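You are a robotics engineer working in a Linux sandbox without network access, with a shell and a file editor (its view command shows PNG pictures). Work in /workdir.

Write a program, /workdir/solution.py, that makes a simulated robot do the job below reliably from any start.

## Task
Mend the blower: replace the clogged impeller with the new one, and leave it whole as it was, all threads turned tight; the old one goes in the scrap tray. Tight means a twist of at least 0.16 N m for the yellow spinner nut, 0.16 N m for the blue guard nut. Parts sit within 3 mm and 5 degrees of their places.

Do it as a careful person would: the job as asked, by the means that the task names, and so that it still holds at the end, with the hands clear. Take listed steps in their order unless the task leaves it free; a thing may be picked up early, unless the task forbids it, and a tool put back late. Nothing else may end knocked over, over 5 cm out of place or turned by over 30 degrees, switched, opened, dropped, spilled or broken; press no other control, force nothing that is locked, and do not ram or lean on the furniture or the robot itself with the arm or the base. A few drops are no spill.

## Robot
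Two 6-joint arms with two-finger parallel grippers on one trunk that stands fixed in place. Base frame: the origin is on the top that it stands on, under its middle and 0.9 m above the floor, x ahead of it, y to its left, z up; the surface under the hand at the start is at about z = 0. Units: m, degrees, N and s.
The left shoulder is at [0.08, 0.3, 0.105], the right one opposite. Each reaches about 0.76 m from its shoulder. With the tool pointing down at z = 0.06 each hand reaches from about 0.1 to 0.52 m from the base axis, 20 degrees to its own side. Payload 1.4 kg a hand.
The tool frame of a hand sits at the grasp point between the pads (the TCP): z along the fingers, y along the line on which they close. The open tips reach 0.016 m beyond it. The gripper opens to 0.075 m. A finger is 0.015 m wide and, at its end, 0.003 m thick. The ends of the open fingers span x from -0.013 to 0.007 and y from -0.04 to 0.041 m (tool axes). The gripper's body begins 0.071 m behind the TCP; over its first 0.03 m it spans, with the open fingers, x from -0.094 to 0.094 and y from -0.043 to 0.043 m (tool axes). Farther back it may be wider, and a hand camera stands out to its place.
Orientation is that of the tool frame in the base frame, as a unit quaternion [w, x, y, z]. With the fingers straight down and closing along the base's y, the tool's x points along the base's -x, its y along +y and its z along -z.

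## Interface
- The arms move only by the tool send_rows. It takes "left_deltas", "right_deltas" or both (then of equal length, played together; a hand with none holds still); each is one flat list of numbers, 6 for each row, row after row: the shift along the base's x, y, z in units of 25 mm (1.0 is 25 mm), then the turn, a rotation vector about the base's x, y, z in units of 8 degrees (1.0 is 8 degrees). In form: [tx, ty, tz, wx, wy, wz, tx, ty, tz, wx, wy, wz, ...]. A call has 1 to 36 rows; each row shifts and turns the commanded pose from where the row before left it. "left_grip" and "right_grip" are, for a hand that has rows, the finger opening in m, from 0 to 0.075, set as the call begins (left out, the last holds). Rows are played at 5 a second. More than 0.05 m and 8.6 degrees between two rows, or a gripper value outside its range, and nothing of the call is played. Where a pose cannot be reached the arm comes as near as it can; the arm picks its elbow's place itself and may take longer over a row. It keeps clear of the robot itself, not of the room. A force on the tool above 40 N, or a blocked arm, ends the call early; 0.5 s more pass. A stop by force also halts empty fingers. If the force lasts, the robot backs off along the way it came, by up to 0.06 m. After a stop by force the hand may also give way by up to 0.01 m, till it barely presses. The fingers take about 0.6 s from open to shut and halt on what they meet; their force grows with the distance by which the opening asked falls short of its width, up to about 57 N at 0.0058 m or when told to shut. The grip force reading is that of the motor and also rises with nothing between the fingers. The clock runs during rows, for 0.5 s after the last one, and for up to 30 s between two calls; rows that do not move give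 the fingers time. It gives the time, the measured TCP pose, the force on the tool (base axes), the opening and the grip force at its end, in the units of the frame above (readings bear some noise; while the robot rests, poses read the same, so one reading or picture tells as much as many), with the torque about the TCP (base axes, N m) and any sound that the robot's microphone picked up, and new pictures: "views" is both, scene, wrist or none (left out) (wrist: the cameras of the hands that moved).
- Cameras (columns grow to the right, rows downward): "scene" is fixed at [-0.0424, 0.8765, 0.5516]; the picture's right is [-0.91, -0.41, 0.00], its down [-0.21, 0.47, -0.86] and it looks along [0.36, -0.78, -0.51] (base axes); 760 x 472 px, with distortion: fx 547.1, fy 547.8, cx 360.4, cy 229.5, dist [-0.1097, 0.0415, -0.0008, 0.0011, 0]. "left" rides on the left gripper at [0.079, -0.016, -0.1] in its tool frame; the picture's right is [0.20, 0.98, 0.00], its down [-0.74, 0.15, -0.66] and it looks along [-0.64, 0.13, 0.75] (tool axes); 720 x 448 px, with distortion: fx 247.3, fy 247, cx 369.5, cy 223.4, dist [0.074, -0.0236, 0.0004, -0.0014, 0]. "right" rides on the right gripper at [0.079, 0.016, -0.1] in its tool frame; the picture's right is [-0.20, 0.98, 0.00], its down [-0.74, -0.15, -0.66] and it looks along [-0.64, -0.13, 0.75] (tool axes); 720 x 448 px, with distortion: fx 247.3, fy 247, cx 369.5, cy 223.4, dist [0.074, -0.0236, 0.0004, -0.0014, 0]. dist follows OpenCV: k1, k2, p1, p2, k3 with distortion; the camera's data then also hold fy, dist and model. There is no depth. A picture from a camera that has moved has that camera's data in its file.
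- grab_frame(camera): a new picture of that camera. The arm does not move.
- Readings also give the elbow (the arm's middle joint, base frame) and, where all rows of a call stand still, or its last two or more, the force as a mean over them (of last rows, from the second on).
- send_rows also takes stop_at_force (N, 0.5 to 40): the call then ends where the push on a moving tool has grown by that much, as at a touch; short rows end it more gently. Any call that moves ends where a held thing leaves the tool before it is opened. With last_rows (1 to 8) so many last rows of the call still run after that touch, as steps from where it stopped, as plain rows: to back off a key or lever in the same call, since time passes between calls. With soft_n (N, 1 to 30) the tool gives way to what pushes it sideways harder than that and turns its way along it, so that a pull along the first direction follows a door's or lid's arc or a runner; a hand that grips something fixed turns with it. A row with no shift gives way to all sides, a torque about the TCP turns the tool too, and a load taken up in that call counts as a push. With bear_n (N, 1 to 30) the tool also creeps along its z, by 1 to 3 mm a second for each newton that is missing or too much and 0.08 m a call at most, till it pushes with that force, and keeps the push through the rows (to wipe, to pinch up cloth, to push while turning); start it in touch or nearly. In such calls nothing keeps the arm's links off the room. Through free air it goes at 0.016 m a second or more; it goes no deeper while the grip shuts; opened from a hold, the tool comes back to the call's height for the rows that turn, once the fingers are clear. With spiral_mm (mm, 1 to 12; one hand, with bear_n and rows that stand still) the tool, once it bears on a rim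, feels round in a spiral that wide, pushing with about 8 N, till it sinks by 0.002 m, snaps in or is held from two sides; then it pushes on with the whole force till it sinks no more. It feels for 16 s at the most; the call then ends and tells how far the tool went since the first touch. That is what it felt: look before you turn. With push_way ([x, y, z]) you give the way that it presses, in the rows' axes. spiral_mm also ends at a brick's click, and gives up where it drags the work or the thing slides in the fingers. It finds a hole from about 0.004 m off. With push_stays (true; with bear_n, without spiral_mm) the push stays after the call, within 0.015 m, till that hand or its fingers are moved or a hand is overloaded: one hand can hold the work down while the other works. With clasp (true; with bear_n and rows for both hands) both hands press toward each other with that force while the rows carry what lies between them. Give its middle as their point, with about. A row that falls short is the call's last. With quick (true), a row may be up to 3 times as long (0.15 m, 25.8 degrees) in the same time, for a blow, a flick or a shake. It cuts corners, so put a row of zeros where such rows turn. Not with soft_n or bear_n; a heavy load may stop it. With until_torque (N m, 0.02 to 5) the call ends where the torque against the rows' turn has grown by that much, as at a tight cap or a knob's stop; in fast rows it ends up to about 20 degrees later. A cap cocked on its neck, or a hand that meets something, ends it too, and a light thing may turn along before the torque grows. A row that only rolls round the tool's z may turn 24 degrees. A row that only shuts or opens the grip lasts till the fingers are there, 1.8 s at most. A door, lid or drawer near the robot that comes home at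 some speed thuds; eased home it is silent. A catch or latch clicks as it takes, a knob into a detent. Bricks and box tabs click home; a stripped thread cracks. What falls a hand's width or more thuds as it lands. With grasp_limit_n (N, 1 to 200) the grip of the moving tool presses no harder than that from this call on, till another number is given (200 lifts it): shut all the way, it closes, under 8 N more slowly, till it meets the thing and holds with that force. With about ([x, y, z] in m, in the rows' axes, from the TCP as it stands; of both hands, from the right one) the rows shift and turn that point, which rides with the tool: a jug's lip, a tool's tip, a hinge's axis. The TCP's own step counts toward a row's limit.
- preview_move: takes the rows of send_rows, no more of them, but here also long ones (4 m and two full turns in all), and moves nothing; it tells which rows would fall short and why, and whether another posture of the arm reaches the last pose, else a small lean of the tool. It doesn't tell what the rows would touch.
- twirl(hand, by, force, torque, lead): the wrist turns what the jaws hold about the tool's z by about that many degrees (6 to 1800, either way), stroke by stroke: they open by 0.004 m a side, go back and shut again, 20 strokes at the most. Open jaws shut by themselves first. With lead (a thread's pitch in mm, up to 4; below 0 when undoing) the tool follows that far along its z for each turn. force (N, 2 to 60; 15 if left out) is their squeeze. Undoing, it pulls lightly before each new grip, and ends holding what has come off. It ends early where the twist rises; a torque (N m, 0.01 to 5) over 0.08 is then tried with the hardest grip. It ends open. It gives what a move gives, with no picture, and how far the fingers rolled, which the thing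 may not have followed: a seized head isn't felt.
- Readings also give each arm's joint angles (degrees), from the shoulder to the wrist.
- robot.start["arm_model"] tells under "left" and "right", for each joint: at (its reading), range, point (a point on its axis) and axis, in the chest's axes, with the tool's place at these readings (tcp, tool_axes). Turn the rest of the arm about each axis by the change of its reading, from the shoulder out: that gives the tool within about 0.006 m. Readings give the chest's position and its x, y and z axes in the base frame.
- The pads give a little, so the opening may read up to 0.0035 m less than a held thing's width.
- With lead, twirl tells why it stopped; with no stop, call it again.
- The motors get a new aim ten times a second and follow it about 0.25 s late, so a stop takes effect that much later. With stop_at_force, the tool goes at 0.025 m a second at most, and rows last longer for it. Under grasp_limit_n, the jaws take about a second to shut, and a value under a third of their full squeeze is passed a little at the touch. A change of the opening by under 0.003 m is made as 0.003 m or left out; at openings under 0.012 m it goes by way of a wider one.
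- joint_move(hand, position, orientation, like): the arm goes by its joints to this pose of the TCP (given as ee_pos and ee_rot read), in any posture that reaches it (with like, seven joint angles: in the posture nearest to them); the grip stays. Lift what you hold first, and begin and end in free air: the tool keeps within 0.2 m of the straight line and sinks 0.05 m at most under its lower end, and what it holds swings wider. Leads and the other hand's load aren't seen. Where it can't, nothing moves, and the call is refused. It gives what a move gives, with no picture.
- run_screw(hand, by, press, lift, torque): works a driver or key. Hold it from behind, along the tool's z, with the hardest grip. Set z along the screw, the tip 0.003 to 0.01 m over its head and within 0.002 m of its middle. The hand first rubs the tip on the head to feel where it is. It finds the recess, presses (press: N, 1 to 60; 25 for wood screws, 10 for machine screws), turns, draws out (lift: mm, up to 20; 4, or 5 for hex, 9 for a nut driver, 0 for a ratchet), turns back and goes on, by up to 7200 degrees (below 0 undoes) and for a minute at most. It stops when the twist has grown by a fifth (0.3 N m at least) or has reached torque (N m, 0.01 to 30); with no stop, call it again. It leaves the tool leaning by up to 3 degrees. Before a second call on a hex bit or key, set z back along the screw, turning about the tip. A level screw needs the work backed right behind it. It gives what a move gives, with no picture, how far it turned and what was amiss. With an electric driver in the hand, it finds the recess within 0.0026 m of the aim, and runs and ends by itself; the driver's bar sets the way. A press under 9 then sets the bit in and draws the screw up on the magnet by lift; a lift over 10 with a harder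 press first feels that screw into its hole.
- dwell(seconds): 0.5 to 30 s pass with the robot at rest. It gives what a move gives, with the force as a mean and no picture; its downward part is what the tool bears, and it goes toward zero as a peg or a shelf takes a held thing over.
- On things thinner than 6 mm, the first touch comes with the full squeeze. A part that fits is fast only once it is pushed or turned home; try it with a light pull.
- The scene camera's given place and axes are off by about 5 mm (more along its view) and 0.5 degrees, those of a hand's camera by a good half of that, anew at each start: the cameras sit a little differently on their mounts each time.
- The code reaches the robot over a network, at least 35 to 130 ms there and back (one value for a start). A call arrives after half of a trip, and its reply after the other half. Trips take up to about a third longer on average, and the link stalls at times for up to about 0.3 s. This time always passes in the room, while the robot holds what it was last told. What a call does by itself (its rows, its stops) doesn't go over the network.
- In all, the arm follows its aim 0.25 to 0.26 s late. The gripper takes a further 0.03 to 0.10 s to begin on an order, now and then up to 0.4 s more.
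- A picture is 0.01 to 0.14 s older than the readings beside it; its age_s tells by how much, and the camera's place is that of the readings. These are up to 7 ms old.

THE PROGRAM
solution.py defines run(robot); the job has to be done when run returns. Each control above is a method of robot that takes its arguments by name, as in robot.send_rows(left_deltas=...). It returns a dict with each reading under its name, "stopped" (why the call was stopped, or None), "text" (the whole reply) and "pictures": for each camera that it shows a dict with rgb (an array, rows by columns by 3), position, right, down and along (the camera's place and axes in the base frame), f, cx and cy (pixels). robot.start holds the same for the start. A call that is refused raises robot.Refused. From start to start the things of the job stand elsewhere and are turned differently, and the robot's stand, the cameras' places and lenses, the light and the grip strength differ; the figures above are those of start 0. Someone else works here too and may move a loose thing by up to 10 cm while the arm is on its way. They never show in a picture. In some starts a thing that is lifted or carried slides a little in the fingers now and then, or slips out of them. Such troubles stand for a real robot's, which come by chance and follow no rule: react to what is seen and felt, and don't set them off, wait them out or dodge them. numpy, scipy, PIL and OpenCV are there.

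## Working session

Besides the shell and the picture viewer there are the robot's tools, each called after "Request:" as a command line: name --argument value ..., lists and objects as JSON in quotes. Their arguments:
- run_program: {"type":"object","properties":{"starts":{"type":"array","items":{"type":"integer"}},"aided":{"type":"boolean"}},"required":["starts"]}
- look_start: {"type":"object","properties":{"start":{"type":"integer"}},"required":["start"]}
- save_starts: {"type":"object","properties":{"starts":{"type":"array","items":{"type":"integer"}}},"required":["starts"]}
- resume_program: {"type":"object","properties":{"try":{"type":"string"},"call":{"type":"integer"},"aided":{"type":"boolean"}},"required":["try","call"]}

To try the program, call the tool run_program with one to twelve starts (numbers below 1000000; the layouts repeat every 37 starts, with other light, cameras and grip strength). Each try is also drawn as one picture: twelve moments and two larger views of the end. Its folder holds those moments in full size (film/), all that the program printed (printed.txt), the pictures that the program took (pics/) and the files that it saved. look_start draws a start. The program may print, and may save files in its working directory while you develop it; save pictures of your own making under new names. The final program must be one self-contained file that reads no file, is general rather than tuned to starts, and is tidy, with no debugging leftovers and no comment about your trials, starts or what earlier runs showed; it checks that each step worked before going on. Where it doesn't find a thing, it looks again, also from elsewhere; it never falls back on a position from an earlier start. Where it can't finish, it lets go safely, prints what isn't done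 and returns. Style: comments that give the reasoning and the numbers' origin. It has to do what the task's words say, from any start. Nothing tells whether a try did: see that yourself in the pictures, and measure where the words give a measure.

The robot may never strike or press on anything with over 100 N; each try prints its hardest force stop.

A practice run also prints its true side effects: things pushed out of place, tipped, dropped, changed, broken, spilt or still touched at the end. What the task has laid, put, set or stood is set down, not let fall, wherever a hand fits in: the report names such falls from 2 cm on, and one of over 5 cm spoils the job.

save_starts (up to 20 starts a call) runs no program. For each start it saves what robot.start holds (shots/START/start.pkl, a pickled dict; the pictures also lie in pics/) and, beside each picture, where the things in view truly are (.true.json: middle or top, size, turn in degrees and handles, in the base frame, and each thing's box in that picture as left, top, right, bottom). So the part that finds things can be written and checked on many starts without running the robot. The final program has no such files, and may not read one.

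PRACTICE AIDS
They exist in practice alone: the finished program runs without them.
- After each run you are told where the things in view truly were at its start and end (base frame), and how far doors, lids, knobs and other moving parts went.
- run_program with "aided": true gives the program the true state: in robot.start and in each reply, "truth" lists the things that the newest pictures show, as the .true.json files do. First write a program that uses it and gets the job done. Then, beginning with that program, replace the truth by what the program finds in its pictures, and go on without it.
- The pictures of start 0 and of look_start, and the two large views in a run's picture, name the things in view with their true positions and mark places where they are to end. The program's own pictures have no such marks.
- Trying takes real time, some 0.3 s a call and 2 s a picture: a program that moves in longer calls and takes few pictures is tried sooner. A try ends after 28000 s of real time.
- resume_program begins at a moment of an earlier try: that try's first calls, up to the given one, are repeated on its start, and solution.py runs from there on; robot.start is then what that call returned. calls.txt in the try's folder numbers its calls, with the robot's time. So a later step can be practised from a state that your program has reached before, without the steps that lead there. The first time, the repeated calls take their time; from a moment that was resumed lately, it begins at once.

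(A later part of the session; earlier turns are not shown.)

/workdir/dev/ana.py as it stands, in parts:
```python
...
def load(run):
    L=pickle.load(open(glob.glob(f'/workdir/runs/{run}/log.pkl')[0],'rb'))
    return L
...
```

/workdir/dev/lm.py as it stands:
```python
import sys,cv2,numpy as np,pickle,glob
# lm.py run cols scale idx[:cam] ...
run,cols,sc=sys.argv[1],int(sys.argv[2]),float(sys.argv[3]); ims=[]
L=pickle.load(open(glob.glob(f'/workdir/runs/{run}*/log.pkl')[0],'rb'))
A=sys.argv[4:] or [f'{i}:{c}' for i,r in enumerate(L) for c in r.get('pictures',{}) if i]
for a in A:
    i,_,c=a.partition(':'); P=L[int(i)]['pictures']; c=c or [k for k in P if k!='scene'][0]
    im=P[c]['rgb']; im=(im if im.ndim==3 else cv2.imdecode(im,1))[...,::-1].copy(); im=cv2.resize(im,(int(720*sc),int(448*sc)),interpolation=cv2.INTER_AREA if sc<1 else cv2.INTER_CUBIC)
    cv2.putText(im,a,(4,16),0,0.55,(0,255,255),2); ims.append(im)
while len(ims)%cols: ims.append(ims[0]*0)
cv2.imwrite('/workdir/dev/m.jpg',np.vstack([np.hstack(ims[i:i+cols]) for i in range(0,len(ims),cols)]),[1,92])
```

```bash
cd /workdir/runs; sed -n '241,500p' 009_start4/notes.txt | grep -v -E 'regrip|watch blower' | cut -c1-200
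```

```text
#136 t=284 ===== 4 take_guard
#137 t=286 travel<approach r [444.6 -198.5 198.0] y54 l19 miss [1.1 -0.9 -2.0 -0.0 0.1 -0.0] F [-2.4 -0.6 -2.0] Mz -0.01 w41.8  
#138 t=288 travel<approach r [267.2 -119.2 193.4] y41 l12 miss [0.4 -0.1 0.4 0.1 0.3 0.1] F [1.6 1.1 2.5] Mz 0.02 w41.8 P 
#138 t=288      obs ok share 0.91 n 279 chi 5 [2.0 0.4 -0.1 -0.1 -0.2 -0.4] [266.0 -117.5 -87.6 0.0]
#138 t=288      watch guard True est-truth [1.0 1.5 -85.0] yaw -88/-88 tilt 0
#139 t=289 travel<approach r [265.1 -116.0 156.0] y42 l5 miss [-0.9 1.5 1.0 0.1 0.1 -0.1] F [1.0 0.1 1.3] Mz 0.02 w41.8 P 
#139 t=289      obs ok share 0.83 n 232 chi 1 [0.3 0.5 0.2 -0.0 -0.1 -0.1] [265.6 -117.1 -87.4 0.0]
#139 t=289      watch guard True est-truth [0.6 1.9 -85.0] yaw -87/-88 tilt 0
#140 t=290 approach<pick r [264.9 -116.9 132.9] y42 l5 miss [-0.7 0.3 -0.1 -0.1 0.2 -0.1] F [1.9 1.1 0.8] Mz 0.02 w41.8  
#141 t=291 pick<take_guard r [265.8 -117.2 132.7] y42 l5 miss [0.2 -0.0 -0.3 -0.2 0.1 0.1] F [-0.3 0.0 -0.0] Mz -0.04 w26.6  
#142 t=293 lift<take_guard r [265.9 -117.2 141.8] y42 l5 miss [0.3 -0.1 -1.2 -0.4 0.2 0.1] F [1.3 0.6 -1.8] Mz 0.00 w26.6  
#143 t=294 lift<take_guard r [267.4 -116.6 151.7] y42 l5 miss [1.8 0.5 -1.3 -0.3 -0.0 0.2] F [-0.6 -0.8 -0.8] Mz -0.02 w26.6  
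#144 t=295 lift<take_guard r [267.6 -116.2 157.3] y42 l5 miss [2.1 1.0 -0.7 -0.1 0.0 0.1] F [-0.6 -0.1 -1.8] Mz 0.02 w26.6 P 
#144 t=295      held share 0.78 n 183 chi 2 [-0.5 0.7 0.0 0.1 -0.3 -0.3] to seat [1.9 1.8 24.6 0.2 -0.4 0.3] tilt 0.5 est-truth [1.4 0.6 -0.4] yaw -87/-87 tilt 0
#145 t=296 travel<park r [268.5 -115.7 198.6] y42 l15 miss [0.9 0.4 -1.4 -0.1 0.4 0.1] F [0.8 2.5 0.6] Mz -0.03 w26.6  
#146 t=302 travel<park r [36.5 -531.8 198.9] y-96 l14 miss [1.2 -1.2 -1.1 0.4 -0.1 -0.0] F [-0.6 -1.4 0.6] Mz 0.02 w26.6  
#147 t=304 travel<park r [35.6 -533.3 56.3] y-96 l5 miss [0.4 -2.7 -0.4 -0.1 -0.0 0.0] F [0.3 1.7 -1.9] Mz -0.02 w26.6 P 
#147 t=304      held share 0.68 n 157 chi 0 [-0.1 0.4 -0.0 0.0 -0.5 -0.0] to seat [-229.5 -416.2 -76.3 0.1 -0.4 -137.7] tilt 0.3 est-truth [-4.0 -3.2 2.7] yaw 135/135 tilt 1
#148 t=305 put_down<park r [36.4 -532.3 22.3] y-96 l4 miss [0.8 -1.2 -1.4 -0.1 -0.0 0.1] F [0.5 -0.3 -0.2] Mz -0.01 w26.6  
#149 t=306 lower<put_down r [37.3 -532.5 21.1] y-95 l4 miss [1.7 -1.4 -0.6 -0.1 -0.0 0.2] F [0.3 0.8 -0.3] Mz 0.01 w26.6  
#150 t=307 lower<put_down r [36.0 -531.9 19.6] y-96 l5 miss [1.2 -1.5 -0.0 -0.3 -0.0 0.1] F [0.7 -1.9 3.0] Mz 0.03 w26.6  
#151 t=308 lower<put_down r [35.5 -531.9 18.9] y-96 l4 miss [0.9 -1.9 1.3 -0.4 0.0 0.2] F [2.4 -0.2 6.6] Mz 0.04 w26.6  
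#152 t=308 let_go<put_down r [35.4 -531.8 19.0] y-96 l4 miss [0.8 -1.8 0.1 -0.4 0.0 0.1] F [1.5 -0.2 4.1] Mz 0.04 w26.6  
#153 t=310 let_go<put_down r [35.5 -532.2 19.3] y-96 l5 miss [0.9 -2.2 0.3 -0.5 0.1 0.2] F [0.1 0.0 -0.3] Mz -0.03 w41.8  
#154 t=311 let_go<put_down r [35.9 -529.8 37.3] y-95 l4 miss [1.3 0.2 -1.7 0.0 -0.0 0.3] F [-0.1 -1.1 -0.9] Mz -0.06 w41.8  
#155 t=312 let_go<put_down r [35.5 -529.7 77.0] y-96 l4 miss [0.9 0.3 -2.0 -0.0 -0.0 0.2] F [0.0 -0.1 -1.3] Mz 0.01 w41.8 P 
#155 t=312      obs ok share 0.89 n 263 chi 12 [-1.2 1.2 -1.3 -0.5 -0.0 -0.4] [36.8 -530.5 135.6 0.7]
#155 t=312      watch guard True est-truth [-3.2 -2.5 0.7] yaw 136/136 tilt 0
#156 t=314 travel<take_guard r [36.0 -530.6 196.8] y-96 l14 miss [0.0 -0.9 -3.2 -0.0 0.0 0.1] F [-0.2 2.2 -2.3] Mz 0.06 w41.8  
#157 t=319 travel<take_guard r [265.3 -117.8 169.3] y42 l8 miss [-0.3 -0.6 -0.7 0.3 0.0 0.0] F [1.1 1.1 1.5] Mz 0.01 w41.8 P 
#157 t=319      spot blower [266.0 -117.1 -87.6] 227.00 est-truth [1.0 1.9 -85.0] yaw -88/-88 tilt 0
#157 t=319      obs ok share 0.88 n 232 chi 2 [-0.3 0.7 0.7 -0.0 -0.0 -0.0] [265.4 -117.4 -87.6 0.0]
#157 t=319 ===== 5 take_nut yellow nut
#158 t=321 travel<approach r [265.0 -118.7 199.0] y42 l12 miss [-0.3 -0.9 -1.0 -0.1 0.2 0.1] F [0.5 -0.1 -1.4] Mz 0.00 w41.8  
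#159 t=326 travel<approach r [266.8 -117.0 199.5] y-79 l12 miss [1.4 0.4 -0.5 -0.4 0.1 0.2] F [-0.3 -0.6 -1.0] Mz -0.01 w41.8  
#160 t=327 travel<approach r [266.7 -115.4 156.9] y-78 l3 miss [1.2 2.0 -0.6 0.2 -0.1 0.4] F [-0.5 0.0 0.3] Mz 0.05 w41.8 P 
#160 t=327      obs ok share 0.91 n 234 chi 1 [-0.4 0.3 0.3 0.0 -0.0 -0.2] [265.4 -117.7 -87.4 0.0]
#160 t=327      watch yellow nut True est-truth [0.4 1.3 -85.0] yaw -87/-88 tilt 0
#161 t=328 travel<approach r [266.9 -116.1 118.2] y-78 l0 miss [1.5 1.7 -1.3 -0.0 -0.2 0.2] F [-0.4 0.7 0.1] Mz 0.02 w41.8 P 
#161 t=328      obs ok share 0.89 n 207 chi 0 [0.5 -0.6 0.1 0.0 -0.0 -0.0] [265.8 -117.3 -87.4 0.0]
#161 t=328      watch yellow nut True est-truth [0.8 1.7 -85.0] yaw -87/-88 tilt 0
#162 t=329 approach<unscrew r [267.5 -116.6 96.7] y-78 l0 miss [1.7 0.7 -0.8 -0.0 0.0 0.3] F [-0.3 0.3 0.5] Mz -0.02 w41.8  
#163 t=330 settle<approach r [265.6 -116.8 96.6] y-79 l0 miss [-0.3 0.5 -0.9 -0.0 0.0 -0.2] F [1.5 0.5 0.3] Mz 0.01 w41.8  
#164 t=331 settle<approach r [265.5 -116.8 96.9] y-79 l0 miss [-0.3 0.5 -0.6 -0.0 0.0 -0.2] F [-0.6 -0.2 -1.1] Mz -0.01 w41.8  
#165 t=334 stroke<unscrew r [267.6 -117.9 98.3] y161 l1 miss [1.7 -0.6 0.1 -0.5 -0.3 -0.7] F [1.1 1.5 -0.2] Mz -0.04 w24.5  
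#166 t=338      obs ok share 0.87 n 174 chi 0 [-0.4 -0.3 -0.2 0.0 -0.1 0.1] [266.0 -117.6 -87.5 0.0]
#167 t=341 stroke<unscrew r [267.7 -118.0 98.6] y161 l0 miss [1.7 -0.4 -0.3 -0.3 -0.1 -0.2] F [-2.0 -1.4 0.4] Mz -0.05 w24.5  
#168 t=344      obs ok share 0.85 n 168 chi 0 [0.1 0.1 0.1 -0.0 -0.0 -0.1] [266.1 -117.5 -87.4 0.0]
#169 t=348 stroke<unscrew r [266.7 -117.8 99.4] y161 l0 miss [0.7 -0.2 -0.0 -0.0 0.1 -0.5] F [0.1 0.7 3.0] Mz -0.05 w23.0  
#170 t=351      obs ok share 0.83 n 164 chi 0 [0.3 0.1 0.2 -0.0 -0.0 -0.0] [266.0 -117.3 -87.4 0.0]
#172 t=356 stroke<unscrew r [267.4 -117.6 100.0] y162 l0 miss [1.4 -0.3 -0.2 0.1 -0.1 -0.0] F [3.4 1.6 5.1] Mz -0.07 w24.5  
#173 t=359      obs ok share 0.84 n 170 chi 0 [-0.0 -0.1 0.2 -0.0 -0.0 -0.0] [266.1 -117.3 -87.3 0.0]
#174 t=362 stroke<unscrew r [266.7 -116.7 101.4] y161 l0 miss [0.6 0.7 0.5 -0.1 0.1 -0.5] F [2.3 2.3 1.7] Mz -0.07 w24.5 P 
#175 t=363 is_free<unscrew r [266.2 -117.1 101.9] y161 l0 miss [0.1 0.2 -3.5 -0.2 0.4 -0.4] F [0.2 -2.5 -12.8] Mz -0.05 w24.5 P 
#176 t=364 is_free<unscrew r [266.8 -117.0 101.4] y161 l0 miss [0.7 0.3 0.0 0.1 0.1 -0.2] F [3.9 3.0 -0.2] Mz -0.02 w24.5  
#176 t=364      is_free False rise 3.33 [-0.0 0.5]
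#177 t=368      obs ok share 0.85 n 168 chi 0 [0.3 -0.1 -0.0 -0.0 -0.0 0.2] [266.0 -117.0 -87.5 0.0]
#178 t=371 stroke<unscrew r [266.0 -117.3 101.9] y162 l0 miss [0.1 -0.2 0.4 -0.0 0.4 -0.1] F [-0.1 2.5 4.3] Mz -0.01 w23.0 P 
#179 t=372 is_free<unscrew r [265.7 -116.6 102.6] y162 l1 miss [-0.3 0.5 -3.3 -0.2 0.7 -0.1] F [-1.4 -2.6 -10.9] Mz 0.00 w23.0 P 
#180 t=373 is_free<unscrew r [266.2 -117.0 102.2] y162 l0 miss [0.3 0.1 0.3 0.0 0.5 0.2] F [1.8 2.1 3.1] Mz 0.00 w23.0  
#180 t=373      is_free False rise 4.00 [0.0 0.7]
#181 t=377      obs ok share 0.86 n 172 chi 0 [-0.2 0.0 -0.0 0.0 -0.0 0.1] [265.9 -117.2 -87.6 0.0]
#182 t=380 stroke<unscrew r [266.3 -117.2 102.4] y162 l0 miss [0.5 0.0 0.2 -0.2 0.0 -0.1] F [-1.0 1.8 4.4] Mz -0.09 w24.5 P 
#183 t=381 is_free<unscrew r [266.0 -117.0 103.3] y162 l0 miss [0.1 0.2 -3.1 -0.2 0.3 0.1] F [-2.4 -3.2 -11.8] Mz -0.01 w24.5 P 
#184 t=382 is_free<unscrew r [266.9 -117.1 102.6] y162 l0 miss [1.0 0.2 0.2 -0.1 0.1 0.1] F [-0.7 0.3 0.1] Mz 0.00 w24.5  
#184 t=382      is_free False rise 4.66 [0.0 0.9]
#185 t=385      obs ok share 0.88 n 175 chi 0 [0.2 -0.2 0.0 0.0 -0.0 0.0] [266.0 -117.0 -87.6 0.0]
#186 t=389 stroke<unscrew r [265.8 -117.1 103.1] y161 l0 miss [-0.2 -0.1 0.2 -0.1 0.2 -0.3] F [1.4 1.9 0.9] Mz -0.09 w24.5 P 
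#187 t=390 is_free<unscrew r [265.6 -116.7 103.2] y161 l0 miss [-0.4 0.3 -3.8 -0.1 0.3 -0.2] F [-1.8 -1.4 -9.0] Mz -0.01 w24.5 P 
#188 t=390 is_free<unscrew r [266.4 -117.3 102.8] y162 l0 miss [0.4 -0.3 -0.3 0.1 0.1 -0.1] F [1.2 2.3 5.2] Mz -0.03 w24.5  
#188 t=390      is_free False rise 5.33 [0.0 0.2]
#189 t=394      obs ok share 0.85 n 179 chi 0 [-0.3 -0.4 -0.0 0.0 0.0 0.1] [266.2 -117.2 -87.7 0.0]
#192 t=399 stroke<unscrew r [266.8 -117.0 103.5] y162 l0 miss [0.5 0.2 -0.0 -0.3 0.4 -0.1] F [1.3 2.2 1.9] Mz -0.03 w23.0 P 
#193 t=400 is_free<unscrew r [266.6 -118.0 106.7] y161 l1 miss [0.4 -0.8 -0.7 -0.3 0.4 -0.2] F [-1.0 -0.5 -2.1] Mz -0.02 w23.0 P 
#193 t=400      is_free True rise 5.99 [3.2 3.3]
#194 t=402 lift<take_nut r [268.0 -117.8 119.0] y162 l0 miss [1.8 -0.6 1.5 -0.0 0.2 0.0] F [-1.0 -2.5 -1.3] Mz -0.03 w23.0  
#195 t=403 lift<take_nut r [265.8 -117.9 159.2] y162 l2 miss [-0.5 -0.7 0.7 -0.2 0.3 0.2] F [-0.7 -0.9 -1.6] Mz -0.04 w23.0 P 
#195 t=403      held share 0.66 n 19 chi 1 [0.2 0.4 0.4 0.1 -0.1 0.0] to seat [-0.4 -0.6 61.3 3.0 0.6 -110.5] tilt 2.6 est-truth [0.6 0.9 -0.7] yaw 162/-86 tilt 2
#196 t=404 travel<park r [267.1 -120.6 200.1] y162 l12 miss [1.3 -2.7 0.1 -0.1 0.4 0.1] F [1.4 1.1 1.0] Mz -0.03 w23.0  
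#197 t=408 travel<park r [127.3 53.0 199.1] y80 l17 miss [0.9 -0.8 -0.9 -0.2 -0.0 0.3] F [-0.5 -3.8 -2.5] Mz 0.01 w23.0  
#198 t=410 travel<park r [126.5 54.1 51.8] y80 l1 miss [0.1 0.4 -1.1 0.3 0.2 0.1] F [-1.0 0.5 0.0] Mz 0.01 w23.0 P 
#198 t=410      held share 0.55 n 16 chi 2 [-4.5 0.0 5.7 -0.1 -3.5 -0.0] to seat [-140.1 171.7 -46.1 0.3 -0.4 167.2] tilt 0.3 est-truth [1.1 2.4 -0.1] yaw 80/-168 tilt 0
#199 t=411 put_down<park r [126.3 53.7 20.0] y80 l1 miss [-0.0 0.0 0.2 0.3 0.1 0.3] F [0.1 -1.0 0.1] Mz 0.03 w23.0  
#200 t=412 lower<put_down r [126.4 54.2 18.2] y80 l1 miss [0.1 0.4 0.4 0.3 0.1 0.1] F [-0.2 -1.1 0.5] Mz 0.00 w23.0  
#201 t=413 lower<put_down r [126.7 54.3 17.2] y80 l1 miss [0.4 0.8 1.4 0.0 0.2 0.3] F [-0.5 -1.4 0.4] Mz 0.01 w23.0  
#202 t=414 lower<put_down r [126.6 53.1 15.5] y80 l1 miss [0.5 -0.1 1.7 -0.0 0.3 0.3] F [0.4 0.4 1.0] Mz 0.02 w23.0  
#203 t=415 lower<put_down r [126.1 53.2 13.4] y80 l1 miss [0.1 -0.3 1.5 -0.1 0.3 0.5] F [0.5 -0.4 0.4] Mz 0.00 w23.0  
#204 t=416 lower<put_down r [126.4 53.2 12.9] y79 l1 miss [0.2 -0.6 3.0 0.2 0.1 0.3] F [0.8 2.8 5.4] Mz 0.04 w23.0  
#205 t=417 lower<put_down r [126.1 53.1 12.3] y79 l0 miss [-0.1 -0.9 4.4 0.1 0.2 0.3] F [0.1 -1.3 7.2] Mz -0.03 w23.0  
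#206 t=418 let_go<put_down r [125.7 53.3 13.9] y79 l1 miss [-0.4 -0.7 1.6 0.2 0.2 0.3] F [-0.8 -3.3 -0.5] Mz -0.02 w23.0  
#207 t=419 let_go<put_down r [125.5 53.8 14.1] y79 l1 miss [-0.7 -0.2 1.8 0.2 0.1 0.3] F [0.2 -0.0 -0.0] Mz -0.01 w42.1  
#208 t=420 let_go<put_down r [127.1 55.3 32.2] y79 l1 miss [1.0 1.3 -0.1 0.2 0.1 0.3] F [1.3 1.7 -1.5] Mz -0.01 w42.1  
#209 t=421 let_go<put_down r [128.1 55.1 72.3] y79 l1 miss [1.9 1.1 0.0 0.2 0.3 0.2] F [-0.9 -0.2 -0.8] Mz -0.02 w42.1 P 
#209 t=421      obs ok share 0.78 n 36 chi 0 [-0.9 0.2 0.1 0.0 -0.0 0.0] [125.9 54.0 79.4 -0.1]
#209 t=421      watch yellow nut True est-truth [0.9 3.0 -0.1] yaw 79/-169 tilt 0
#209 t=421 ===== 6 scrap_old
#210 t=424 travel<approach r [128.0 55.4 201.5] y80 l18 miss [0.1 0.6 1.5 -0.0 -0.0 0.2] F [0.9 0.9 0.0] Mz 0.01 w42.1  
#211 t=427 travel<approach r [266.9 -118.3 198.8] y2 l25 miss [0.8 -0.9 -1.2 -0.1 0.1 0.4] F [0.7 2.3 0.6] Mz 0.01 w42.1  
#212 t=428 travel<approach r [266.7 -118.6 140.8] y2 l25 miss [0.6 -1.3 1.8 0.1 -0.0 0.2] F [0.1 0.7 1.3] Mz 0.06 w42.1 P 
#212 t=428      obs ok share 0.92 n 183 chi 2 [0.2 -1.4 -0.4 -0.1 0.1 0.3] [267.2 -117.7 -87.9 0.0]
#212 t=428      watch clogged impeller True est-truth [2.6 0.7 0.0] yaw -88/-88 tilt 0
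#213 t=430 travel<approach r [267.2 -119.1 101.8] y2 l25 miss [0.0 -1.4 0.8 0.1 -0.0 0.2] F [0.7 0.5 1.6] Mz 0.00 w42.1 P 
#213 t=430      obs ok share 0.84 n 142 chi 0 [0.4 -0.4 -0.2 -0.0 0.0 0.0] [267.4 -117.4 -88.0 0.0]
#213 t=430      watch clogged impeller True est-truth [2.9 0.9 0.0] yaw -88/-88 tilt 0
#214 t=431 approach<pick r [267.8 -117.3 80.5] y2 l25 miss [0.4 0.1 1.5 -0.0 -0.0 0.4] F [2.5 1.8 0.8] Mz 0.01 w42.1  
#215 t=431 settle<approach r [267.2 -117.6 79.2] y1 l25 miss [-0.2 -0.2 0.2 0.1 0.1 -0.1] F [-0.1 -0.2 1.3] Mz 0.00 w42.1  
#216 t=432 pick<scrap_old r [267.4 -117.8 78.8] y1 l25 miss [-0.0 -0.4 -0.2 0.2 0.1 -0.0] F [-0.0 -0.0 0.4] Mz 0.04 w23.0  
#217 t=434 lift<scrap_old r [267.5 -117.6 87.6] y1 l25 miss [0.1 -0.1 -1.4 -0.0 0.3 0.0] F [-0.1 -0.9 -2.0] Mz -0.03 w23.0  
#218 t=435 lift<scrap_old r [268.2 -118.1 96.8] y1 l25 miss [0.7 -0.7 -2.2 -0.1 0.3 -0.1] F [-0.1 -0.7 -1.5] Mz 0.01 w23.0  
#219 t=436 lift<scrap_old r [268.3 -118.0 106.5] y1 l25 miss [0.8 -0.6 -2.5 -0.0 0.3 -0.1] F [-0.1 -0.2 -2.7] Mz -0.03 w23.0  
#220 t=437 lift<scrap_old r [268.7 -117.5 117.5] y1 l25 miss [1.3 -0.0 -1.5 -0.0 0.2 -0.1] F [-0.5 -0.6 -1.2] Mz -0.02 w23.0  
#221 t=438 lift<scrap_old r [268.8 -117.4 127.3] y1 l25 miss [1.4 0.1 -1.7 0.1 0.2 -0.1] F [0.7 0.8 -0.2] Mz -0.03 w23.0  
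#222 t=440 lift<scrap_old r [268.6 -117.5 164.4] y1 l25 miss [1.2 -0.1 -1.6 0.1 0.2 0.1] F [-0.5 -1.0 -1.6] Mz 0.00 w23.0 P 
#222 t=440      held share 0.68 n 34 chi 1 [-0.3 0.5 0.1 -0.0 -0.2 0.0] to seat [1.4 0.3 85.7 -0.2 0.0 89.4] tilt 0.2 est-truth [2.8 -0.1 -0.3] yaw 1/-88 tilt 0
#223 t=441 travel<scrap_old r [270.4 -120.0 197.4] y1 l25 miss [1.7 -2.5 -2.6 -0.1 0.0 -0.1] F [-1.3 -2.4 -3.4] Mz -0.04 w23.0  
#224 t=444 travel<scrap_old r [383.1 187.9 199.5] y57 l49 miss [1.8 -3.7 -0.5 -0.6 0.3 -0.1] F [-3.5 -5.1 -4.2] Mz 0.01 w23.0  
#225 t=445 travel<scrap_old r [381.7 190.7 89.2] y57 l37 miss [0.4 -0.9 -0.5 -0.3 0.3 0.1] F [-1.5 -2.7 -0.6] Mz 0.01 w23.0 P 
#225 t=445      held share 0.88 n 44 chi 2 [0.2 0.8 -0.5 -0.2 -0.1 0.1] to seat [116.6 313.3 11.3 -3.9 -15.4 144.2] tilt 12.0 est-truth [1.2 1.3 2.8] yaw 57/-32 tilt 11
#225 t=445      spot scrap tray [396.0 186.0 10.0] 0.30 est-truth [7.0 -1.0 0.0] yaw 10/-86 tilt 0
#225 t=445      watch scrap tray True est-truth [7.0 -1.0 0.0] yaw 10/-86 tilt 0
#226 t=447 travel<scrap_old r [396.6 184.0 88.2] y56 l37 miss [-0.3 -2.0 -1.2 -0.2 0.3 0.2] F [-1.6 -2.9 -1.6] Mz 0.01 w23.0 P 
#226 t=447      held share 0.86 n 43 chi 2 [0.2 0.8 -0.4 -0.1 -0.1 0.1] to seat [131.8 306.6 10.3 -4.3 -15.5 142.8] tilt 12.2 est-truth [2.2 0.6 2.7] yaw 56/-33 tilt 12
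#226 t=447      spot scrap tray [387.0 192.0 -0.0] 0.29 est-truth [-2.0 5.0 0.0] yaw -0/-86 tilt 0
#226 t=447      watch scrap tray True est-truth [-2.0 5.0 0.0] yaw -0/-86 tilt 0
#227 t=448 put_down<scrap_old r [388.5 191.1 41.3] y56 l32 miss [0.7 -0.8 0.7 0.0 0.2 0.2] F [-2.2 -2.9 -2.2] Mz 0.01 w23.0  
#228 t=449 lower<put_down r [388.7 191.2 41.0] y56 l32 miss [0.9 -0.7 2.4 0.0 0.2 0.2] F [2.5 4.7 6.0] Mz -0.02 w23.0  
#229 t=450 lower<put_down r [388.2 191.4 40.7] y56 l33 miss [0.9 -0.9 4.2 0.2 -0.1 0.2] F [1.8 3.2 6.4] Mz 0.00 w23.0  
#230 t=451 lower<put_down r [388.4 192.3 39.9] y56 l33 miss [1.3 -0.3 5.4 0.4 -0.4 0.3] F [1.5 1.9 6.3] Mz 0.04 w23.0  
#231 t=452 lower<put_down r [389.2 192.5 38.8] y56 l33 miss [2.4 0.1 6.3 0.4 -0.5 0.3] F [-2.2 -2.2 5.1] Mz 0.00 w23.0  
#232 t=453 lower<put_down r [388.8 193.6 37.8] y56 l33 miss [2.6 1.5 7.3 0.8 -1.0 0.4] F [0.3 2.1 6.5] Mz 0.02 w23.0  
#233 t=454 lower<put_down r [389.3 193.3 36.7] y55 l33 miss [3.5 2.0 8.2 1.0 -1.0 0.3] F [-3.6 -5.2 6.2] Mz -0.01 w23.0  
#234 t=455 let_go<put_down r [388.9 191.3 37.3] y55 l32 miss [3.1 -0.0 0.6 0.1 -0.5 0.1] F [-3.4 -5.5 -2.2] Mz -0.01 w23.0  
#235 t=456 let_go<put_down r [389.1 191.1 36.6] y55 l32 miss [3.3 -0.2 -0.1 0.2 -0.5 0.2] F [1.2 2.0 0.3] Mz 0.02 w41.8  
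#236 t=457 let_go<put_down r [386.8 190.4 54.8] y55 l34 miss [1.0 -0.9 -1.9 -0.1 0.0 0.2] F [3.7 5.3 0.3] Mz 0.02 w41.8  
#237 t=459 let_go<put_down r [386.3 190.8 94.3] y55 l39 miss [0.5 -0.5 -2.4 -0.1 0.0 0.3] F [0.2 -0.2 -0.8] Mz 0.02 w41.8 P 
#237 t=459 ===== 7 fit_new
#238 t=460 travel<approach r [386.7 190.3 197.8] y56 l49 miss [0.4 -0.5 -2.2 0.0 0.1 -0.0] F [4.7 5.8 2.1] Mz 0.02 w41.8  
#239 t=462 travel<approach r [177.0 172.5 201.4] y77 l33 miss [2.5 -1.5 1.4 0.3 0.1 0.1] F [1.4 6.5 2.9] Mz 0.00 w41.8  
#240 t=464 travel<approach r [174.2 173.6 92.4] y77 l20 miss [-0.3 -0.5 2.4 0.4 0.0 0.3] F [0.8 0.2 1.4] Mz 0.00 w41.8 P 
#240 t=464      obs ok share 0.91 n 70 chi 6 [3.2 0.2 -1.4 -0.3 0.0 -0.1] [172.3 174.3 0.1 0.6]
#240 t=464      watch new impeller True est-truth [0.3 2.3 0.6] yaw 0/-178 tilt 0
#241 t=465 travel<approach r [173.8 173.6 52.9] y77 l20 miss [1.5 -0.6 0.3 0.1 0.1 -0.1] F [0.9 3.4 0.3] Mz 0.03 w41.8 P 
#241 t=465      obs ok share 0.80 n 48 chi 5 [0.5 -0.6 -1.2 -0.3 -0.0 -0.0] [171.9 174.8 0.1 1.1]
#241 t=465      watch new impeller True est-truth [-0.1 2.8 1.1] yaw 0/-178 tilt 0
#242 t=466 approach<pick r [173.8 173.7 32.7] y77 l20 miss [1.9 -1.2 1.5 0.1 0.0 0.2] F [-1.4 -5.0 0.0] Mz -0.02 w41.8  
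#243 t=467 settle<approach r [172.6 175.3 31.1] y77 l20 miss [0.7 0.4 -0.1 0.1 -0.0 0.3] F [-0.9 -3.5 -1.3] Mz 0.00 w41.8  
#244 t=468 pick<fit_new r [172.5 175.1 31.4] y77 l20 miss [0.6 0.3 0.2 0.2 -0.0 -0.1] F [0.3 0.6 1.3] Mz 0.00 w22.0  
#245 t=469 lift<fit_new r [172.1 175.0 54.3] y77 l20 miss [0.2 0.2 -1.8 -0.0 0.1 -0.1] F [-0.9 -0.3 -2.2] Mz -0.02 w22.0 P 
#245 t=469      held share 0.90 n 45 chi 2 [0.4 0.7 -0.4 -0.1 -0.2 0.1] to seat [-97.2 291.5 -24.7 0.3 0.1 164.7] tilt 0.2 est-truth [1.2 2.2 2.3] yaw 77/-178 tilt 0
#246 t=471 travel<line_up r [171.8 174.4 198.3] y77 l32 miss [-0.3 -0.7 -1.7 -0.3 0.1 -0.1] F [1.7 4.8 2.8] Mz -0.03 w22.0  
#247 t=474 travel<line_up r [271.6 -116.7 200.9] y42 l20 miss [2.1 0.4 0.9 0.1 0.0 0.3] F [2.5 2.1 0.3] Mz 0.00 w22.0  
#248 t=475 travel<line_up r [269.1 -115.4 147.3] y42 l20 miss [-0.3 1.7 0.2 0.1 0.1 0.4] F [0.6 -0.2 0.7] Mz 0.03 w22.0  
#249 t=476 settle<line_up r [270.3 -116.6 146.8] y41 l20 miss [0.8 0.5 -0.2 0.1 0.0 -0.0] F [1.4 1.6 0.1] Mz 0.05 w22.0  
#250 t=477 observe<watch r [270.4 -116.3 147.3] y41 l20 miss [0.9 0.8 0.3 0.1 -0.0 -0.1] F [0.6 0.5 -0.9] Mz 0.01 w22.0 P 
#250 t=477      obs ok share 0.92 n 67 chi 1 [-0.1 0.7 -0.5 -0.0 0.0 0.1] [267.7 -117.5 -88.1 0.0]
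#250 t=477      held share 0.88 n 44 chi 1 [-0.0 0.6 -0.3 0.1 -0.5 -0.0] to seat [1.9 1.3 68.3 -0.3 -0.4 129.4] tilt 0.4 est-truth [2.4 0.8 0.3] yaw 41/147 tilt 0
#251 t=478 travel<line_up r [268.6 -119.9 126.4] y41 l20 miss [-0.1 -2.3 0.5 -0.1 -0.1 -0.0] F [1.4 1.1 0.6] Mz -0.03 w22.0  
#252 t=478 settle<line_up r [268.9 -117.8 125.6] y41 l20 miss [0.2 -0.3 -0.3 -0.1 -0.2 0.1] F [-0.4 -1.3 -1.3] Mz 0.02 w22.0  
#253 t=479 settle<line_up r [269.7 -117.3 126.3] y41 l20 miss [1.0 0.2 0.4 0.0 0.0 -0.2] F [-2.0 -1.7 -3.2] Mz 0.00 w22.0  
#254 t=480 settle<line_up r [269.5 -116.8 126.3] y41 l20 miss [0.8 0.7 0.4 -0.0 0.2 -0.2] F [-1.3 -0.4 -0.8] Mz 0.00 w22.0  
#255 t=481 observe<watch r [269.3 -116.2 126.5] y41 l20 miss [0.6 1.3 0.6 0.1 0.1 -0.3] F [-0.9 -0.9 -1.0] Mz 0.02 w22.0 P 
#255 t=481      obs ok share 0.90 n 85 chi 1 [0.7 0.3 -0.2 0.1 0.0 -0.2] [267.3 -116.7 -88.0 0.0]
#255 t=481      held share 0.88 n 44 chi 1 [0.0 0.6 -0.3 0.0 -0.4 0.0] to seat [0.9 0.6 47.6 0.3 -0.1 129.0] tilt 0.2 est-truth [2.3 1.8 0.6] yaw 41/147 tilt 0
#256 t=482 travel<line_up r [268.7 -116.5 125.7] y41 l20 miss [0.4 0.2 0.8 0.0 0.1 -0.2] F [-0.7 0.9 0.9] Mz 0.00 w22.0  
#257 t=482 settle<line_up r [268.0 -117.2 123.8] y41 l20 miss [-0.3 -0.5 -1.1 -0.0 0.2 -0.2] F [1.0 0.6 0.1] Mz -0.04 w22.0  
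#258 t=483 settle<line_up r [267.7 -116.8 123.9] y41 l19 miss [-0.6 -0.1 -1.0 -0.2 0.2 0.1] F [0.7 -0.3 -0.6] Mz 0.01 w22.0  
#259 t=484 settle<line_up r [268.5 -116.3 125.3] y41 l20 miss [0.2 0.4 0.4 0.0 0.0 0.0] F [1.9 0.7 -0.7] Mz -0.01 w22.0  
#260 t=485 observe<watch r [268.4 -115.9 125.5] y41 l20 miss [0.1 0.8 0.5 0.2 0.0 0.1] F [1.1 0.8 -0.2] Mz 0.01 w22.0 P 
#260 t=485      obs ok share 0.89 n 85 chi 0 [-0.2 0.0 -0.2 0.1 -0.0 0.0] [267.3 -116.9 -88.0 0.0]
#260 t=485      held share 0.88 n 44 chi 1 [0.0 0.6 -0.3 0.0 -0.4 -0.0] to seat [0.1 1.1 46.5 0.1 -0.2 129.3] tilt 0.2 est-truth [2.4 1.1 0.5] yaw 41/147 tilt 0
#261 t=485 travel<line_up r [268.5 -116.3 125.3] y41 l20 miss [0.2 0.6 0.4 0.0 -0.0 0.2] F [0.1 0.9 -0.9] Mz 0.01 w22.0  
#262 t=486 settle<line_up r [268.6 -116.9 124.6] y41 l20 miss [0.3 0.0 -0.3 0.0 -0.0 0.0] F [1.4 1.3 -0.4] Mz -0.01 w22.0  
#263 t=487 observe<watch r [268.6 -116.4 125.0] y41 l20 miss [0.3 0.5 0.1 0.1 0.0 0.0] F [0.8 1.0 -0.2] Mz 0.03 w22.0 P 
#263 t=487      obs ok share 0.92 n 87 chi 1 [-0.1 -0.3 -0.3 0.0 -0.0 0.1] [267.6 -117.1 -88.0 0.0]
#263 t=487      held share 0.90 n 45 chi 1 [0.0 0.6 -0.3 0.0 -0.4 0.0] to seat [0.0 0.8 46.0 0.1 -0.2 129.3] tilt 0.2 est-truth [2.6 0.6 0.0] yaw 41/147 tilt 0
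#264 t=488 travel<line_up r [268.6 -117.0 124.5] y41 l20 miss [0.1 0.1 -0.4 0.1 -0.0 0.1] F [0.3 1.1 0.5] Mz 0.00 w22.0  
#265 t=488 observe<watch r [268.6 -116.4 124.8] y41 l20 miss [0.0 0.7 -0.1 0.2 0.0 0.0] F [0.6 0.7 -0.1] Mz -0.01 w22.0 P 
#265 t=488      obs ok share 0.93 n 88 chi 0 [0.0 -0.1 -0.2 0.0 -0.0 0.0] [267.6 -117.1 -88.0 0.0]
#265 t=488      held share 0.86 n 43 chi 1 [0.0 0.6 -0.3 0.0 -0.5 0.0] to seat [-0.1 0.8 45.9 0.1 -0.2 129.4] tilt 0.2 est-truth [2.6 0.6 -0.1] yaw 41/147 tilt 0
#266 t=489 line_up<slide_on r [269.4 -117.4 123.9] y41 l20 miss [0.8 -0.3 0.0 0.1 -0.0 0.1] F [1.4 1.0 0.1] Mz -0.01 w22.0  
#267 t=490 lower<slide_on r [268.5 -118.1 122.4] y41 l20 miss [-0.1 -0.9 0.0 0.1 -0.0 0.1] F [1.0 0.6 -0.6] Mz -0.01 w22.0  
#268 t=491 lower<slide_on r [268.5 -117.6 121.9] y41 l20 miss [-0.2 -1.0 1.0 0.2 -0.1 0.2] F [1.1 0.8 -0.2] Mz -0.04 w22.0  
#269 t=492 lower<slide_on r [268.8 -115.7 119.4] y41 l20 miss [0.1 0.7 0.0 0.1 -0.3 -0.1] F [-1.8 -2.2 -2.3] Mz 0.00 w22.0  
#270 t=493 lower<slide_on r [268.1 -117.6 117.8] y41 l20 miss [-0.5 -0.5 -0.1 -0.1 -0.3 -0.3] F [1.1 1.6 -0.5] Mz 0.00 w22.0  
#271 t=494 lower<slide_on r [268.1 -116.5 117.0] y41 l20 miss [-0.8 0.4 0.6 0.1 -0.1 -0.2] F [0.4 0.3 -0.2] Mz -0.03 w22.0  
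#272 t=495 lower<slide_on r [269.2 -117.3 115.8] y41 l20 miss [0.0 -0.1 0.9 0.2 -0.0 -0.2] F [-0.9 0.1 -0.2] Mz -0.02 w22.0  
#273 t=496 lower<slide_on r [268.3 -117.9 110.3] y41 l20 miss [-0.9 -0.7 0.4 0.1 -0.1 -0.2] F [1.2 0.4 0.6] Mz -0.01 w22.0  
#274 t=497 lower<slide_on r [269.3 -118.0 107.0] y41 l20 miss [-0.3 -1.2 2.1 0.1 -0.0 -0.2] F [-1.1 -1.1 0.8] Mz -0.02 w22.0  
#275 t=498 lower<slide_on r [269.4 -117.6 101.8] y41 l19 miss [-0.2 -1.1 1.9 0.1 0.1 -0.3] F [-0.5 0.1 1.0] Mz -0.04 w22.0  
#276 t=499 lower<slide_on r [269.1 -117.3 95.5] y41 l19 miss [-0.3 -1.1 0.6 0.1 0.1 -0.4] F [1.3 0.6 0.5] Mz 0.00 w22.0  
#277 t=500 lower<slide_on r [268.7 -116.7 90.7] y41 l19 miss [-0.8 -0.5 0.8 -0.1 -0.0 -0.3] F [-0.9 -1.3 -2.3] Mz 0.02 w22.0  
#278 t=501 lower<slide_on r [269.0 -117.1 86.6] y41 l20 miss [-0.8 -0.7 1.7 -0.1 0.0 -0.4] F [0.0 0.2 0.2] Mz 0.01 w22.0  
#279 t=502 lower<slide_on r [269.4 -117.6 81.8] y42 l20 miss [-0.5 -1.1 1.8 0.0 0.0 -0.0] F [0.5 0.2 -0.2] Mz 0.00 w22.0  
#280 t=503 lower<slide_on r [269.3 -117.5 79.7] y42 l20 miss [-0.5 -1.0 1.2 0.1 -0.1 -0.0] F [-0.5 0.4 0.0] Mz 0.04 w22.0  
#281 t=504 lower<slide_on r [269.5 -117.7 78.8] y42 l20 miss [-0.6 -1.7 1.8 0.1 -0.1 -0.0] F [-0.5 0.6 2.2] Mz 0.02 w22.0  
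#282 t=505 lower<slide_on r [269.1 -117.4 78.5] y42 l20 miss [-1.1 -2.0 3.0 0.1 -0.2 0.1] F [-0.2 0.2 7.2] Mz -0.01 w22.0  
#283 t=505 slide_on<fit_new r [269.0 -116.8 78.5] y42 l20 miss [-1.3 -1.4 3.1 0.2 -0.1 0.0] F [-0.0 0.3 7.7] Mz 0.01 w22.0 P 
#283 t=505      held share 0.88 n 44 chi 1 [-0.3 0.6 -0.1 0.0 -0.6 0.0] to seat [0.5 0.7 -0.5 0.2 -0.2 129.9] tilt 0.2 est-truth [3.2 1.4 -0.5] yaw 42/148 tilt 0
#284 t=506 let_go<slide_on r [269.0 -116.9 79.2] y42 l20 miss [-1.2 -1.5 0.6 0.1 -0.1 0.1] F [-1.9 -0.8 -1.6] Mz 0.00 w22.0  
#285 t=507 let_go<slide_on r [270.2 -116.2 79.5] y42 l20 miss [0.0 -0.8 0.9 0.1 -0.3 0.1] F [-1.4 -1.1 -1.0] Mz 0.01 w42.1  
#286 t=508 let_go<slide_on r [270.6 -115.0 99.0] y42 l20 miss [0.4 0.4 0.5 0.3 -0.5 0.2] F [0.3 -0.5 -1.5] Mz 0.03 w42.1  
#287 t=509 let_go<slide_on r [271.4 -112.7 139.8] y42 l20 miss [1.1 2.7 1.2 0.4 -0.5 0.2] F [-1.5 -1.0 -0.4] Mz 0.00 w42.1 P 
#287 t=509      obs ok share 0.87 n 165 chi 1 [0.3 0.3 -0.1 -0.0 0.0 -0.2] [267.3 -116.7 -87.9 0.0]
#287 t=509 ===== 8 screw_on yellow nut
#288 t=510 travel<approach r [272.3 -112.6 199.3] y42 l21 miss [0.9 0.2 -0.7 0.2 -0.5 0.1] F [-0.6 -1.6 -1.1] Mz 0.02 w42.1  
#289 t=513 travel<approach r [128.4 54.5 200.9] y80 l18 miss [2.5 0.5 0.9 0.2 -0.0 0.2] F [-1.0 -3.1 -1.6] Mz -0.02 w42.1  
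#290 t=515 travel<approach r [126.5 53.7 71.7] y80 l0 miss [0.6 -0.3 -0.8 0.5 0.1 0.3] F [0.3 0.1 0.1] Mz -0.03 w42.1 P 
#290 t=515      obs ok share 0.80 n 37 chi 0 [-0.1 -0.3 0.1 0.0 -0.0 -0.0] [125.7 54.1 79.4 -0.1]
#290 t=515      watch yellow nut True est-truth [0.7 3.1 -0.1] yaw 79/-169 tilt 0
#291 t=516 travel<approach r [127.5 54.0 35.9] y80 l0 miss [1.8 -0.1 1.5 0.1 0.1 0.1] F [-2.0 -4.0 -1.1] Mz 0.05 w42.1 P 
#291 t=516      obs ok share 0.67 n 31 chi 0 [0.1 1.0 0.2 0.0 -0.0 0.0] [126.5 53.8 79.4 -0.2]
#291 t=516      watch yellow nut True est-truth [1.5 2.8 -0.2] yaw 79/-169 tilt 0
#292 t=517 approach<pick r [129.6 52.8 14.2] y80 l0 miss [3.0 -1.0 1.9 0.0 0.0 0.3] F [-0.5 0.0 0.3] Mz -0.02 w42.1  
#293 t=518 settle<approach r [126.9 53.9 11.4] y79 l0 miss [0.4 0.1 -0.9 -0.0 0.1 -0.1] F [0.4 -1.2 0.1] Mz 0.02 w42.1  
#294 t=519 pick<screw_on r [126.4 54.4 11.3] y79 l0 miss [-0.1 0.6 -1.0 -0.0 0.1 -0.1] F [-0.3 -1.4 0.1] Mz -0.01 w23.0  
#295 t=520 lift<screw_on r [126.9 55.4 34.8] y79 l0 miss [0.4 1.6 -2.5 0.1 0.2 -0.2] F [-0.6 -0.1 -1.3] Mz 0.03 w23.0 P 
#295 t=520      held share 0.66 n 19 chi 1 [-0.4 0.4 -0.3 0.2 -0.3 0.0] to seat [-140.7 172.1 -61.4 -0.1 -0.6 167.0] tilt 0.4 est-truth [1.4 2.3 -0.4] yaw 79/-169 tilt 0
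#296 t=522 travel<line_up r [125.4 57.1 177.1] y79 l15 miss [-1.5 1.7 -22.9 -2.3 0.7 0.2] F [0.3 1.8 -0.2] Mz 0.01 w0.0  heard: thud | stopped in row 5 (right hand): the held thing left the tool; the 
#296 t=522 Traceback (most recent call last):
  File "solution.py", line 1388, in run
    f(*a)
    ~^^^^
  File "solution.py", line 1147, in screw_on
    self.start_thread(nut)
    ~~~~~~~~~~~~~~~~~^^^^^
  File "solution.py", line 1124, in start_thread
    self.line_up(nut, lambda seat: last, offset)
    ~~~~~~~~~~~~^^^^^^^^^^^^^^^^^^^^^^^^^^^^^^^^
  File "solution.py", line 1037, in line_up
    arm.travel(arm.eased(T) if height > .01 else T)
    ~~~~~~~~~~^^^^^^^^^^^^^^^^^^^^^^^^^^^^^^^^^^^^^
  File "solution.py", line 576, in travel
    if not move(goal, step=.04, **(dict(options, grip=grip) if goal is T else {})):
           ~~~~^^^^^^^^^^^^^^^^^^^^^^^^^^^^^^^^^^^^^^^^^^^^^^^^^^^^^^^^^^^^^^^^^^^
```

```bash
cd /workdir/runs; sed -n '/===== 7/,$p' 009_start0/notes.txt | grep -E '^#' | cut -c1-330 | head -20; echo; sed -n '/===== 3/,$p' 009_start34/notes.txt | grep -v -E 'watch blower' | grep -E '^#' | cut -c1-250 | awk 'NR<14 || /stopped|reach|heard|FAIL/' | head -30; python3 - <<'E'
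import pickle
L=pickle.load(open('009_start4/log.pkl','rb')); print(L[-1]['text'][-900:]); print([t for t in L[-1]['truth'] if 'yellow' in t['name']])
E
```

```text
#273 t=478 ===== 7 fit_new
#274 t=480 travel<approach l [437.8 418.4 198.2] y17 l21 miss [2.3 -1.0 -1.8 0.0 -0.1 -0.1] F [-2.8 -0.7 -1.5] Mz 0.01 w41.8  
#275 t=482 travel<approach l [222.3 412.3 199.5] y35 l20 miss [2.0 -2.1 -0.5 0.1 -0.1 -0.3] F [1.2 1.0 1.0] Mz -0.01 w41.8  
#276 t=484 travel<approach l [224.0 411.8 89.3] y35 l20 miss [3.7 -2.7 -0.7 -0.1 -0.0 -0.4] F [-0.6 0.5 0.5] Mz 0.01 w41.8 P 
#276 t=484      obs ok share 0.89 n 67 chi 0 [-1.4 -0.7 0.3 -0.0 -0.1 0.0] [221.4 415.0 -0.1 -0.1]
#276 t=484      watch new impeller True est-truth [3.4 1.0 -0.1] yaw -0/67 tilt 0
#277 t=485 travel<approach l [223.3 413.9 52.0] y35 l20 miss [1.9 -1.2 0.1 -0.0 0.0 -0.1] F [1.7 0.5 0.6] Mz -0.01 w41.8 P 
#277 t=485      obs ok share 0.84 n 53 chi 0 [0.0 -0.5 0.2 -0.1 -0.0 0.0] [221.4 415.5 -0.1 -0.2]
#277 t=485      watch new impeller True est-truth [3.4 1.5 -0.2] yaw -0/67 tilt 0
#278 t=486 approach<pick l [224.3 414.3 50.3] y35 l20 miss [2.9 -1.2 20.5 -0.0 0.1 -0.3] F [-0.2 0.8 -0.4] Mz 0.04 w41.8  left hand out of reach, approached as far as the arm can: row 1 (row 1: the arm would meet the robot's body; short by 0.01 m and 0.0 degrees)
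#278 t=486 Traceback (most recent call last):

#87 t=177 ===== 3 take_nut blue nut
#88 t=179 travel<approach r [367.8 -234.8 200.1] y52 l16 miss [-0.4 0.4 0.2 -0.1 0.2 0.2] F [0.9 -0.5 -1.6] Mz -0.04 w41.8  
#89 t=183 travel<approach r [190.2 -247.0 194.3] y-31 l38 miss [1.2 2.8 1.3 0.2 -0.1 0.2] F [0.9 0.0 0.1] Mz 0.02 w41.8 P 
#89 t=183      obs ok share 0.67 n 113 chi 8 [0.8 -2.3 0.4 0.3 0.3 0.5] [190.2 -152.3 -90.7 0.0]
#89 t=183      watch blue nut True est-truth [3.2 1.7 -85.0] yaw -91/-90 tilt 0
#90 t=185 travel<approach r [188.9 -250.9 156.0] y-33 l27 miss [-0.1 -0.6 1.0 0.0 -0.2 -0.3] F [0.5 -0.7 0.4] Mz 0.02 w41.8 P 
#90 t=185      obs ok share 0.59 n 134 chi 1 [-0.7 0.6 -0.3 -0.0 0.1 -0.3] [189.7 -152.7 -90.5 0.0]
#90 t=185      watch blue nut True est-truth [2.7 1.3 -85.0] yaw -90/-90 tilt 0
#91 t=186 approach<unscrew r [189.4 -251.4 133.8] y-33 l25 miss [0.5 -0.7 0.8 -0.1 -0.1 -0.3] F [-0.5 0.2 -0.3] Mz -0.04 w41.8  
#92 t=186 settle<approach r [188.8 -250.5 133.2] y-33 l25 miss [0.0 0.2 0.2 0.0 -0.1 -0.0] F [0.3 0.2 1.0] Mz 0.04 w41.8  
#93 t=189 stroke<unscrew r [187.4 -249.3 133.1] y69 l25 miss [-1.5 1.4 -0.2 0.2 0.5 -0.1] F [-2.2 2.9 -1.3] Mz -0.03 w23.6  
#94 t=191 stroke<regrip r [190.5 -250.2 133.5] y-32 l25 miss [1.7 0.5 0.2 0.3 -0.1 0.3] F [-0.1 -0.4 -1.4] Mz 0.03 w41.4 P 
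#94 t=191      obs ok share 0.57 n 130 chi 1 [-0.1 -0.3 -0.1 -0.1 0.0 0.2] [189.9 -153.0 -90.6 0.0]
clock: 521.7
left_ee_pos: [0.1271, 0.5489, 0.2078]
left_ee_rot: [0.086, -0.604, 0.79, 0.067]
left_wrist_force: [-1.2, 0.0, -0.5]
left_moment: [-0.01, 0.02, 0.0]
left_gripper_width: 0.0749
left_gripper_force: 0.2
left_joint angles: [-74.9, -2.1, 0.0, 86.6, 82.9, 90.1, 0.0]
left_elbow: [0.063, 0.3101, 0.369]
right_ee_pos: [0.1239, 0.0557, 0.1843]
right_ee_rot: [0.091, -0.646, 0.752, 0.095]
right_wrist_force: [0.3, 1.8, -0.2]
right_moment: [-0.02, -0.02, 0.01]
right_gripper_width: 0.0
right_gripper_force: 44.7
right_joint angles: [79.1, 17.5, 0.0, 70.0, 77.5, 88.0, -1.8]
right_elbow: [0.0789, -0.203, 0.3569]
right joints allow a turn about the tool's z of: [120.0, -120.0]
chest position: [0.0001, -0.0001, 0.1051]
chest axes: [[1.0, 0.0, 0.0], [0.0, 1.0, 0.0], [0.0, 0.0, 1.0]]
heard: thud
stopped in row 5 (right hand): the held thing left the tool; the commanded pose is now the measured one
[{'name': 'yellow spinner nut', 'centre': [0.148, 0.175, 0.008], 'size': [0.026, 0.026, 0.016], 'yaw': 146.0, 'tilt': 180, 'foot_top_z': [0.0, 0.016]}]
```

```bash
cd /workdir/runs; grep -E '^#' 009_start23/notes.txt | cut -c1-120 | head -24; cd ../dev; python3 lm.py 009_start23 2 0.8 3 5 6 7
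```

```text
#0 t=0 ===== 0 get_bearings
#1 t=2 get_bearings<<module> l [399.1 298.0 199.4] y0 l15 miss [-0.3 -0.1 -0.6 0.0 0.1 -0.0] F [0.3 0.0 -0.4] Mz 0.01 w7
#1 t=2      fingers True share 0.78 n 73 chi 0 [2.7 -0.8 -7.3 0.0 -0.0 0.0] err [0.0 0.0 0.0 0.0 0.0 0.0 0.0 0.0 0.0 2.6
#2 t=3 get_bearings<<module> r [399.1 -298.4 199.3] y-0 l15 miss [-0.5 -0.3 -0.7 0.0 0.3 0.0] F [-0.8 0.3 -0.7] Mz 0.00 
#2 t=3      fingers False share 0.68 n 64 chi 0 [4.9 1.9 0.1 -0.1 0.1 0.0] err [0.0 0.0 0.0 0.0 0.0 0.0 0.0 0.0 0.0 0.0 
#3 t=8 travel<get_bearings l [322.7 204.1 199.8] y-89 l13 miss [-0.5 -0.3 -0.1 -0.2 -0.1 0.3] F [0.6 0.3 0.9] Mz 0.00 w7
#3 t=8      fingers True share 0.83 n 78 chi 0 [0.2 -0.5 -0.1 -0.1 -0.1 -0.1] err [0.0 0.0 0.0 0.0 0.0 0.0 0.0 0.0 0.0 2
#3 t=8      spot blower None 0.00 
#3 t=8      watch blower False 
#4 t=15 travel<rest l [127.3 551.5 199.7] y75 l13 miss [-0.0 0.3 -0.3 0.2 0.1 -0.4] F [0.4 -0.5 -0.8] Mz -0.04 w74.9  
#5 t=19 travel<get_bearings r [323.1 -205.6 199.2] y89 l12 miss [-0.1 -1.4 -0.8 0.1 0.2 -0.3] F [1.6 0.0 0.7] Mz 0.00 w7
#5 t=19      fingers True share 0.86 n 81 chi 0 [5.1 1.8 0.5 -0.1 0.0 -0.0] err [0.0 0.0 0.0 0.0 0.0 0.0 0.0 0.0 0.0 4.9
#5 t=19      spot blower None 0.00 
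#5 t=19      watch blower False 
#6 t=20 travel<search r [323.1 -205.6 199.1] y89 l12 miss [-0.1 -1.4 -0.9 0.1 0.2 -0.3] F [1.2 0.2 1.0] Mz -0.06 w74.9 P
#6 t=20      spot blower None 0.00 
#6 t=20      watch blower False 
#7 t=28 travel<search r [337.5 -348.5 199.8] y-90 l13 miss [1.7 0.0 -0.2 -0.0 -0.0 0.1] F [1.0 -0.7 1.7] Mz -0.03 w74.9 
#7 t=28      spot blower None 0.00 
#7 t=28      watch blower False 
#8 t=31 travel<search r [180.3 -555.6 200.5] y-145 l13 miss [1.9 -1.9 0.5 -0.4 -0.1 0.2] F [0.4 -2.4 1.2] Mz 0.00 w74.9 
#8 t=31      spot blower None 0.00 
#8 t=31      watch blower False 
#9 t=38 travel<search r [155.0 -562.7 199.7] y10 l13 miss [-0.8 0.3 -0.3 -0.0 -0.1 -0.1] F [-0.7 0.8 -1.7] Mz -0.01 w74.
```

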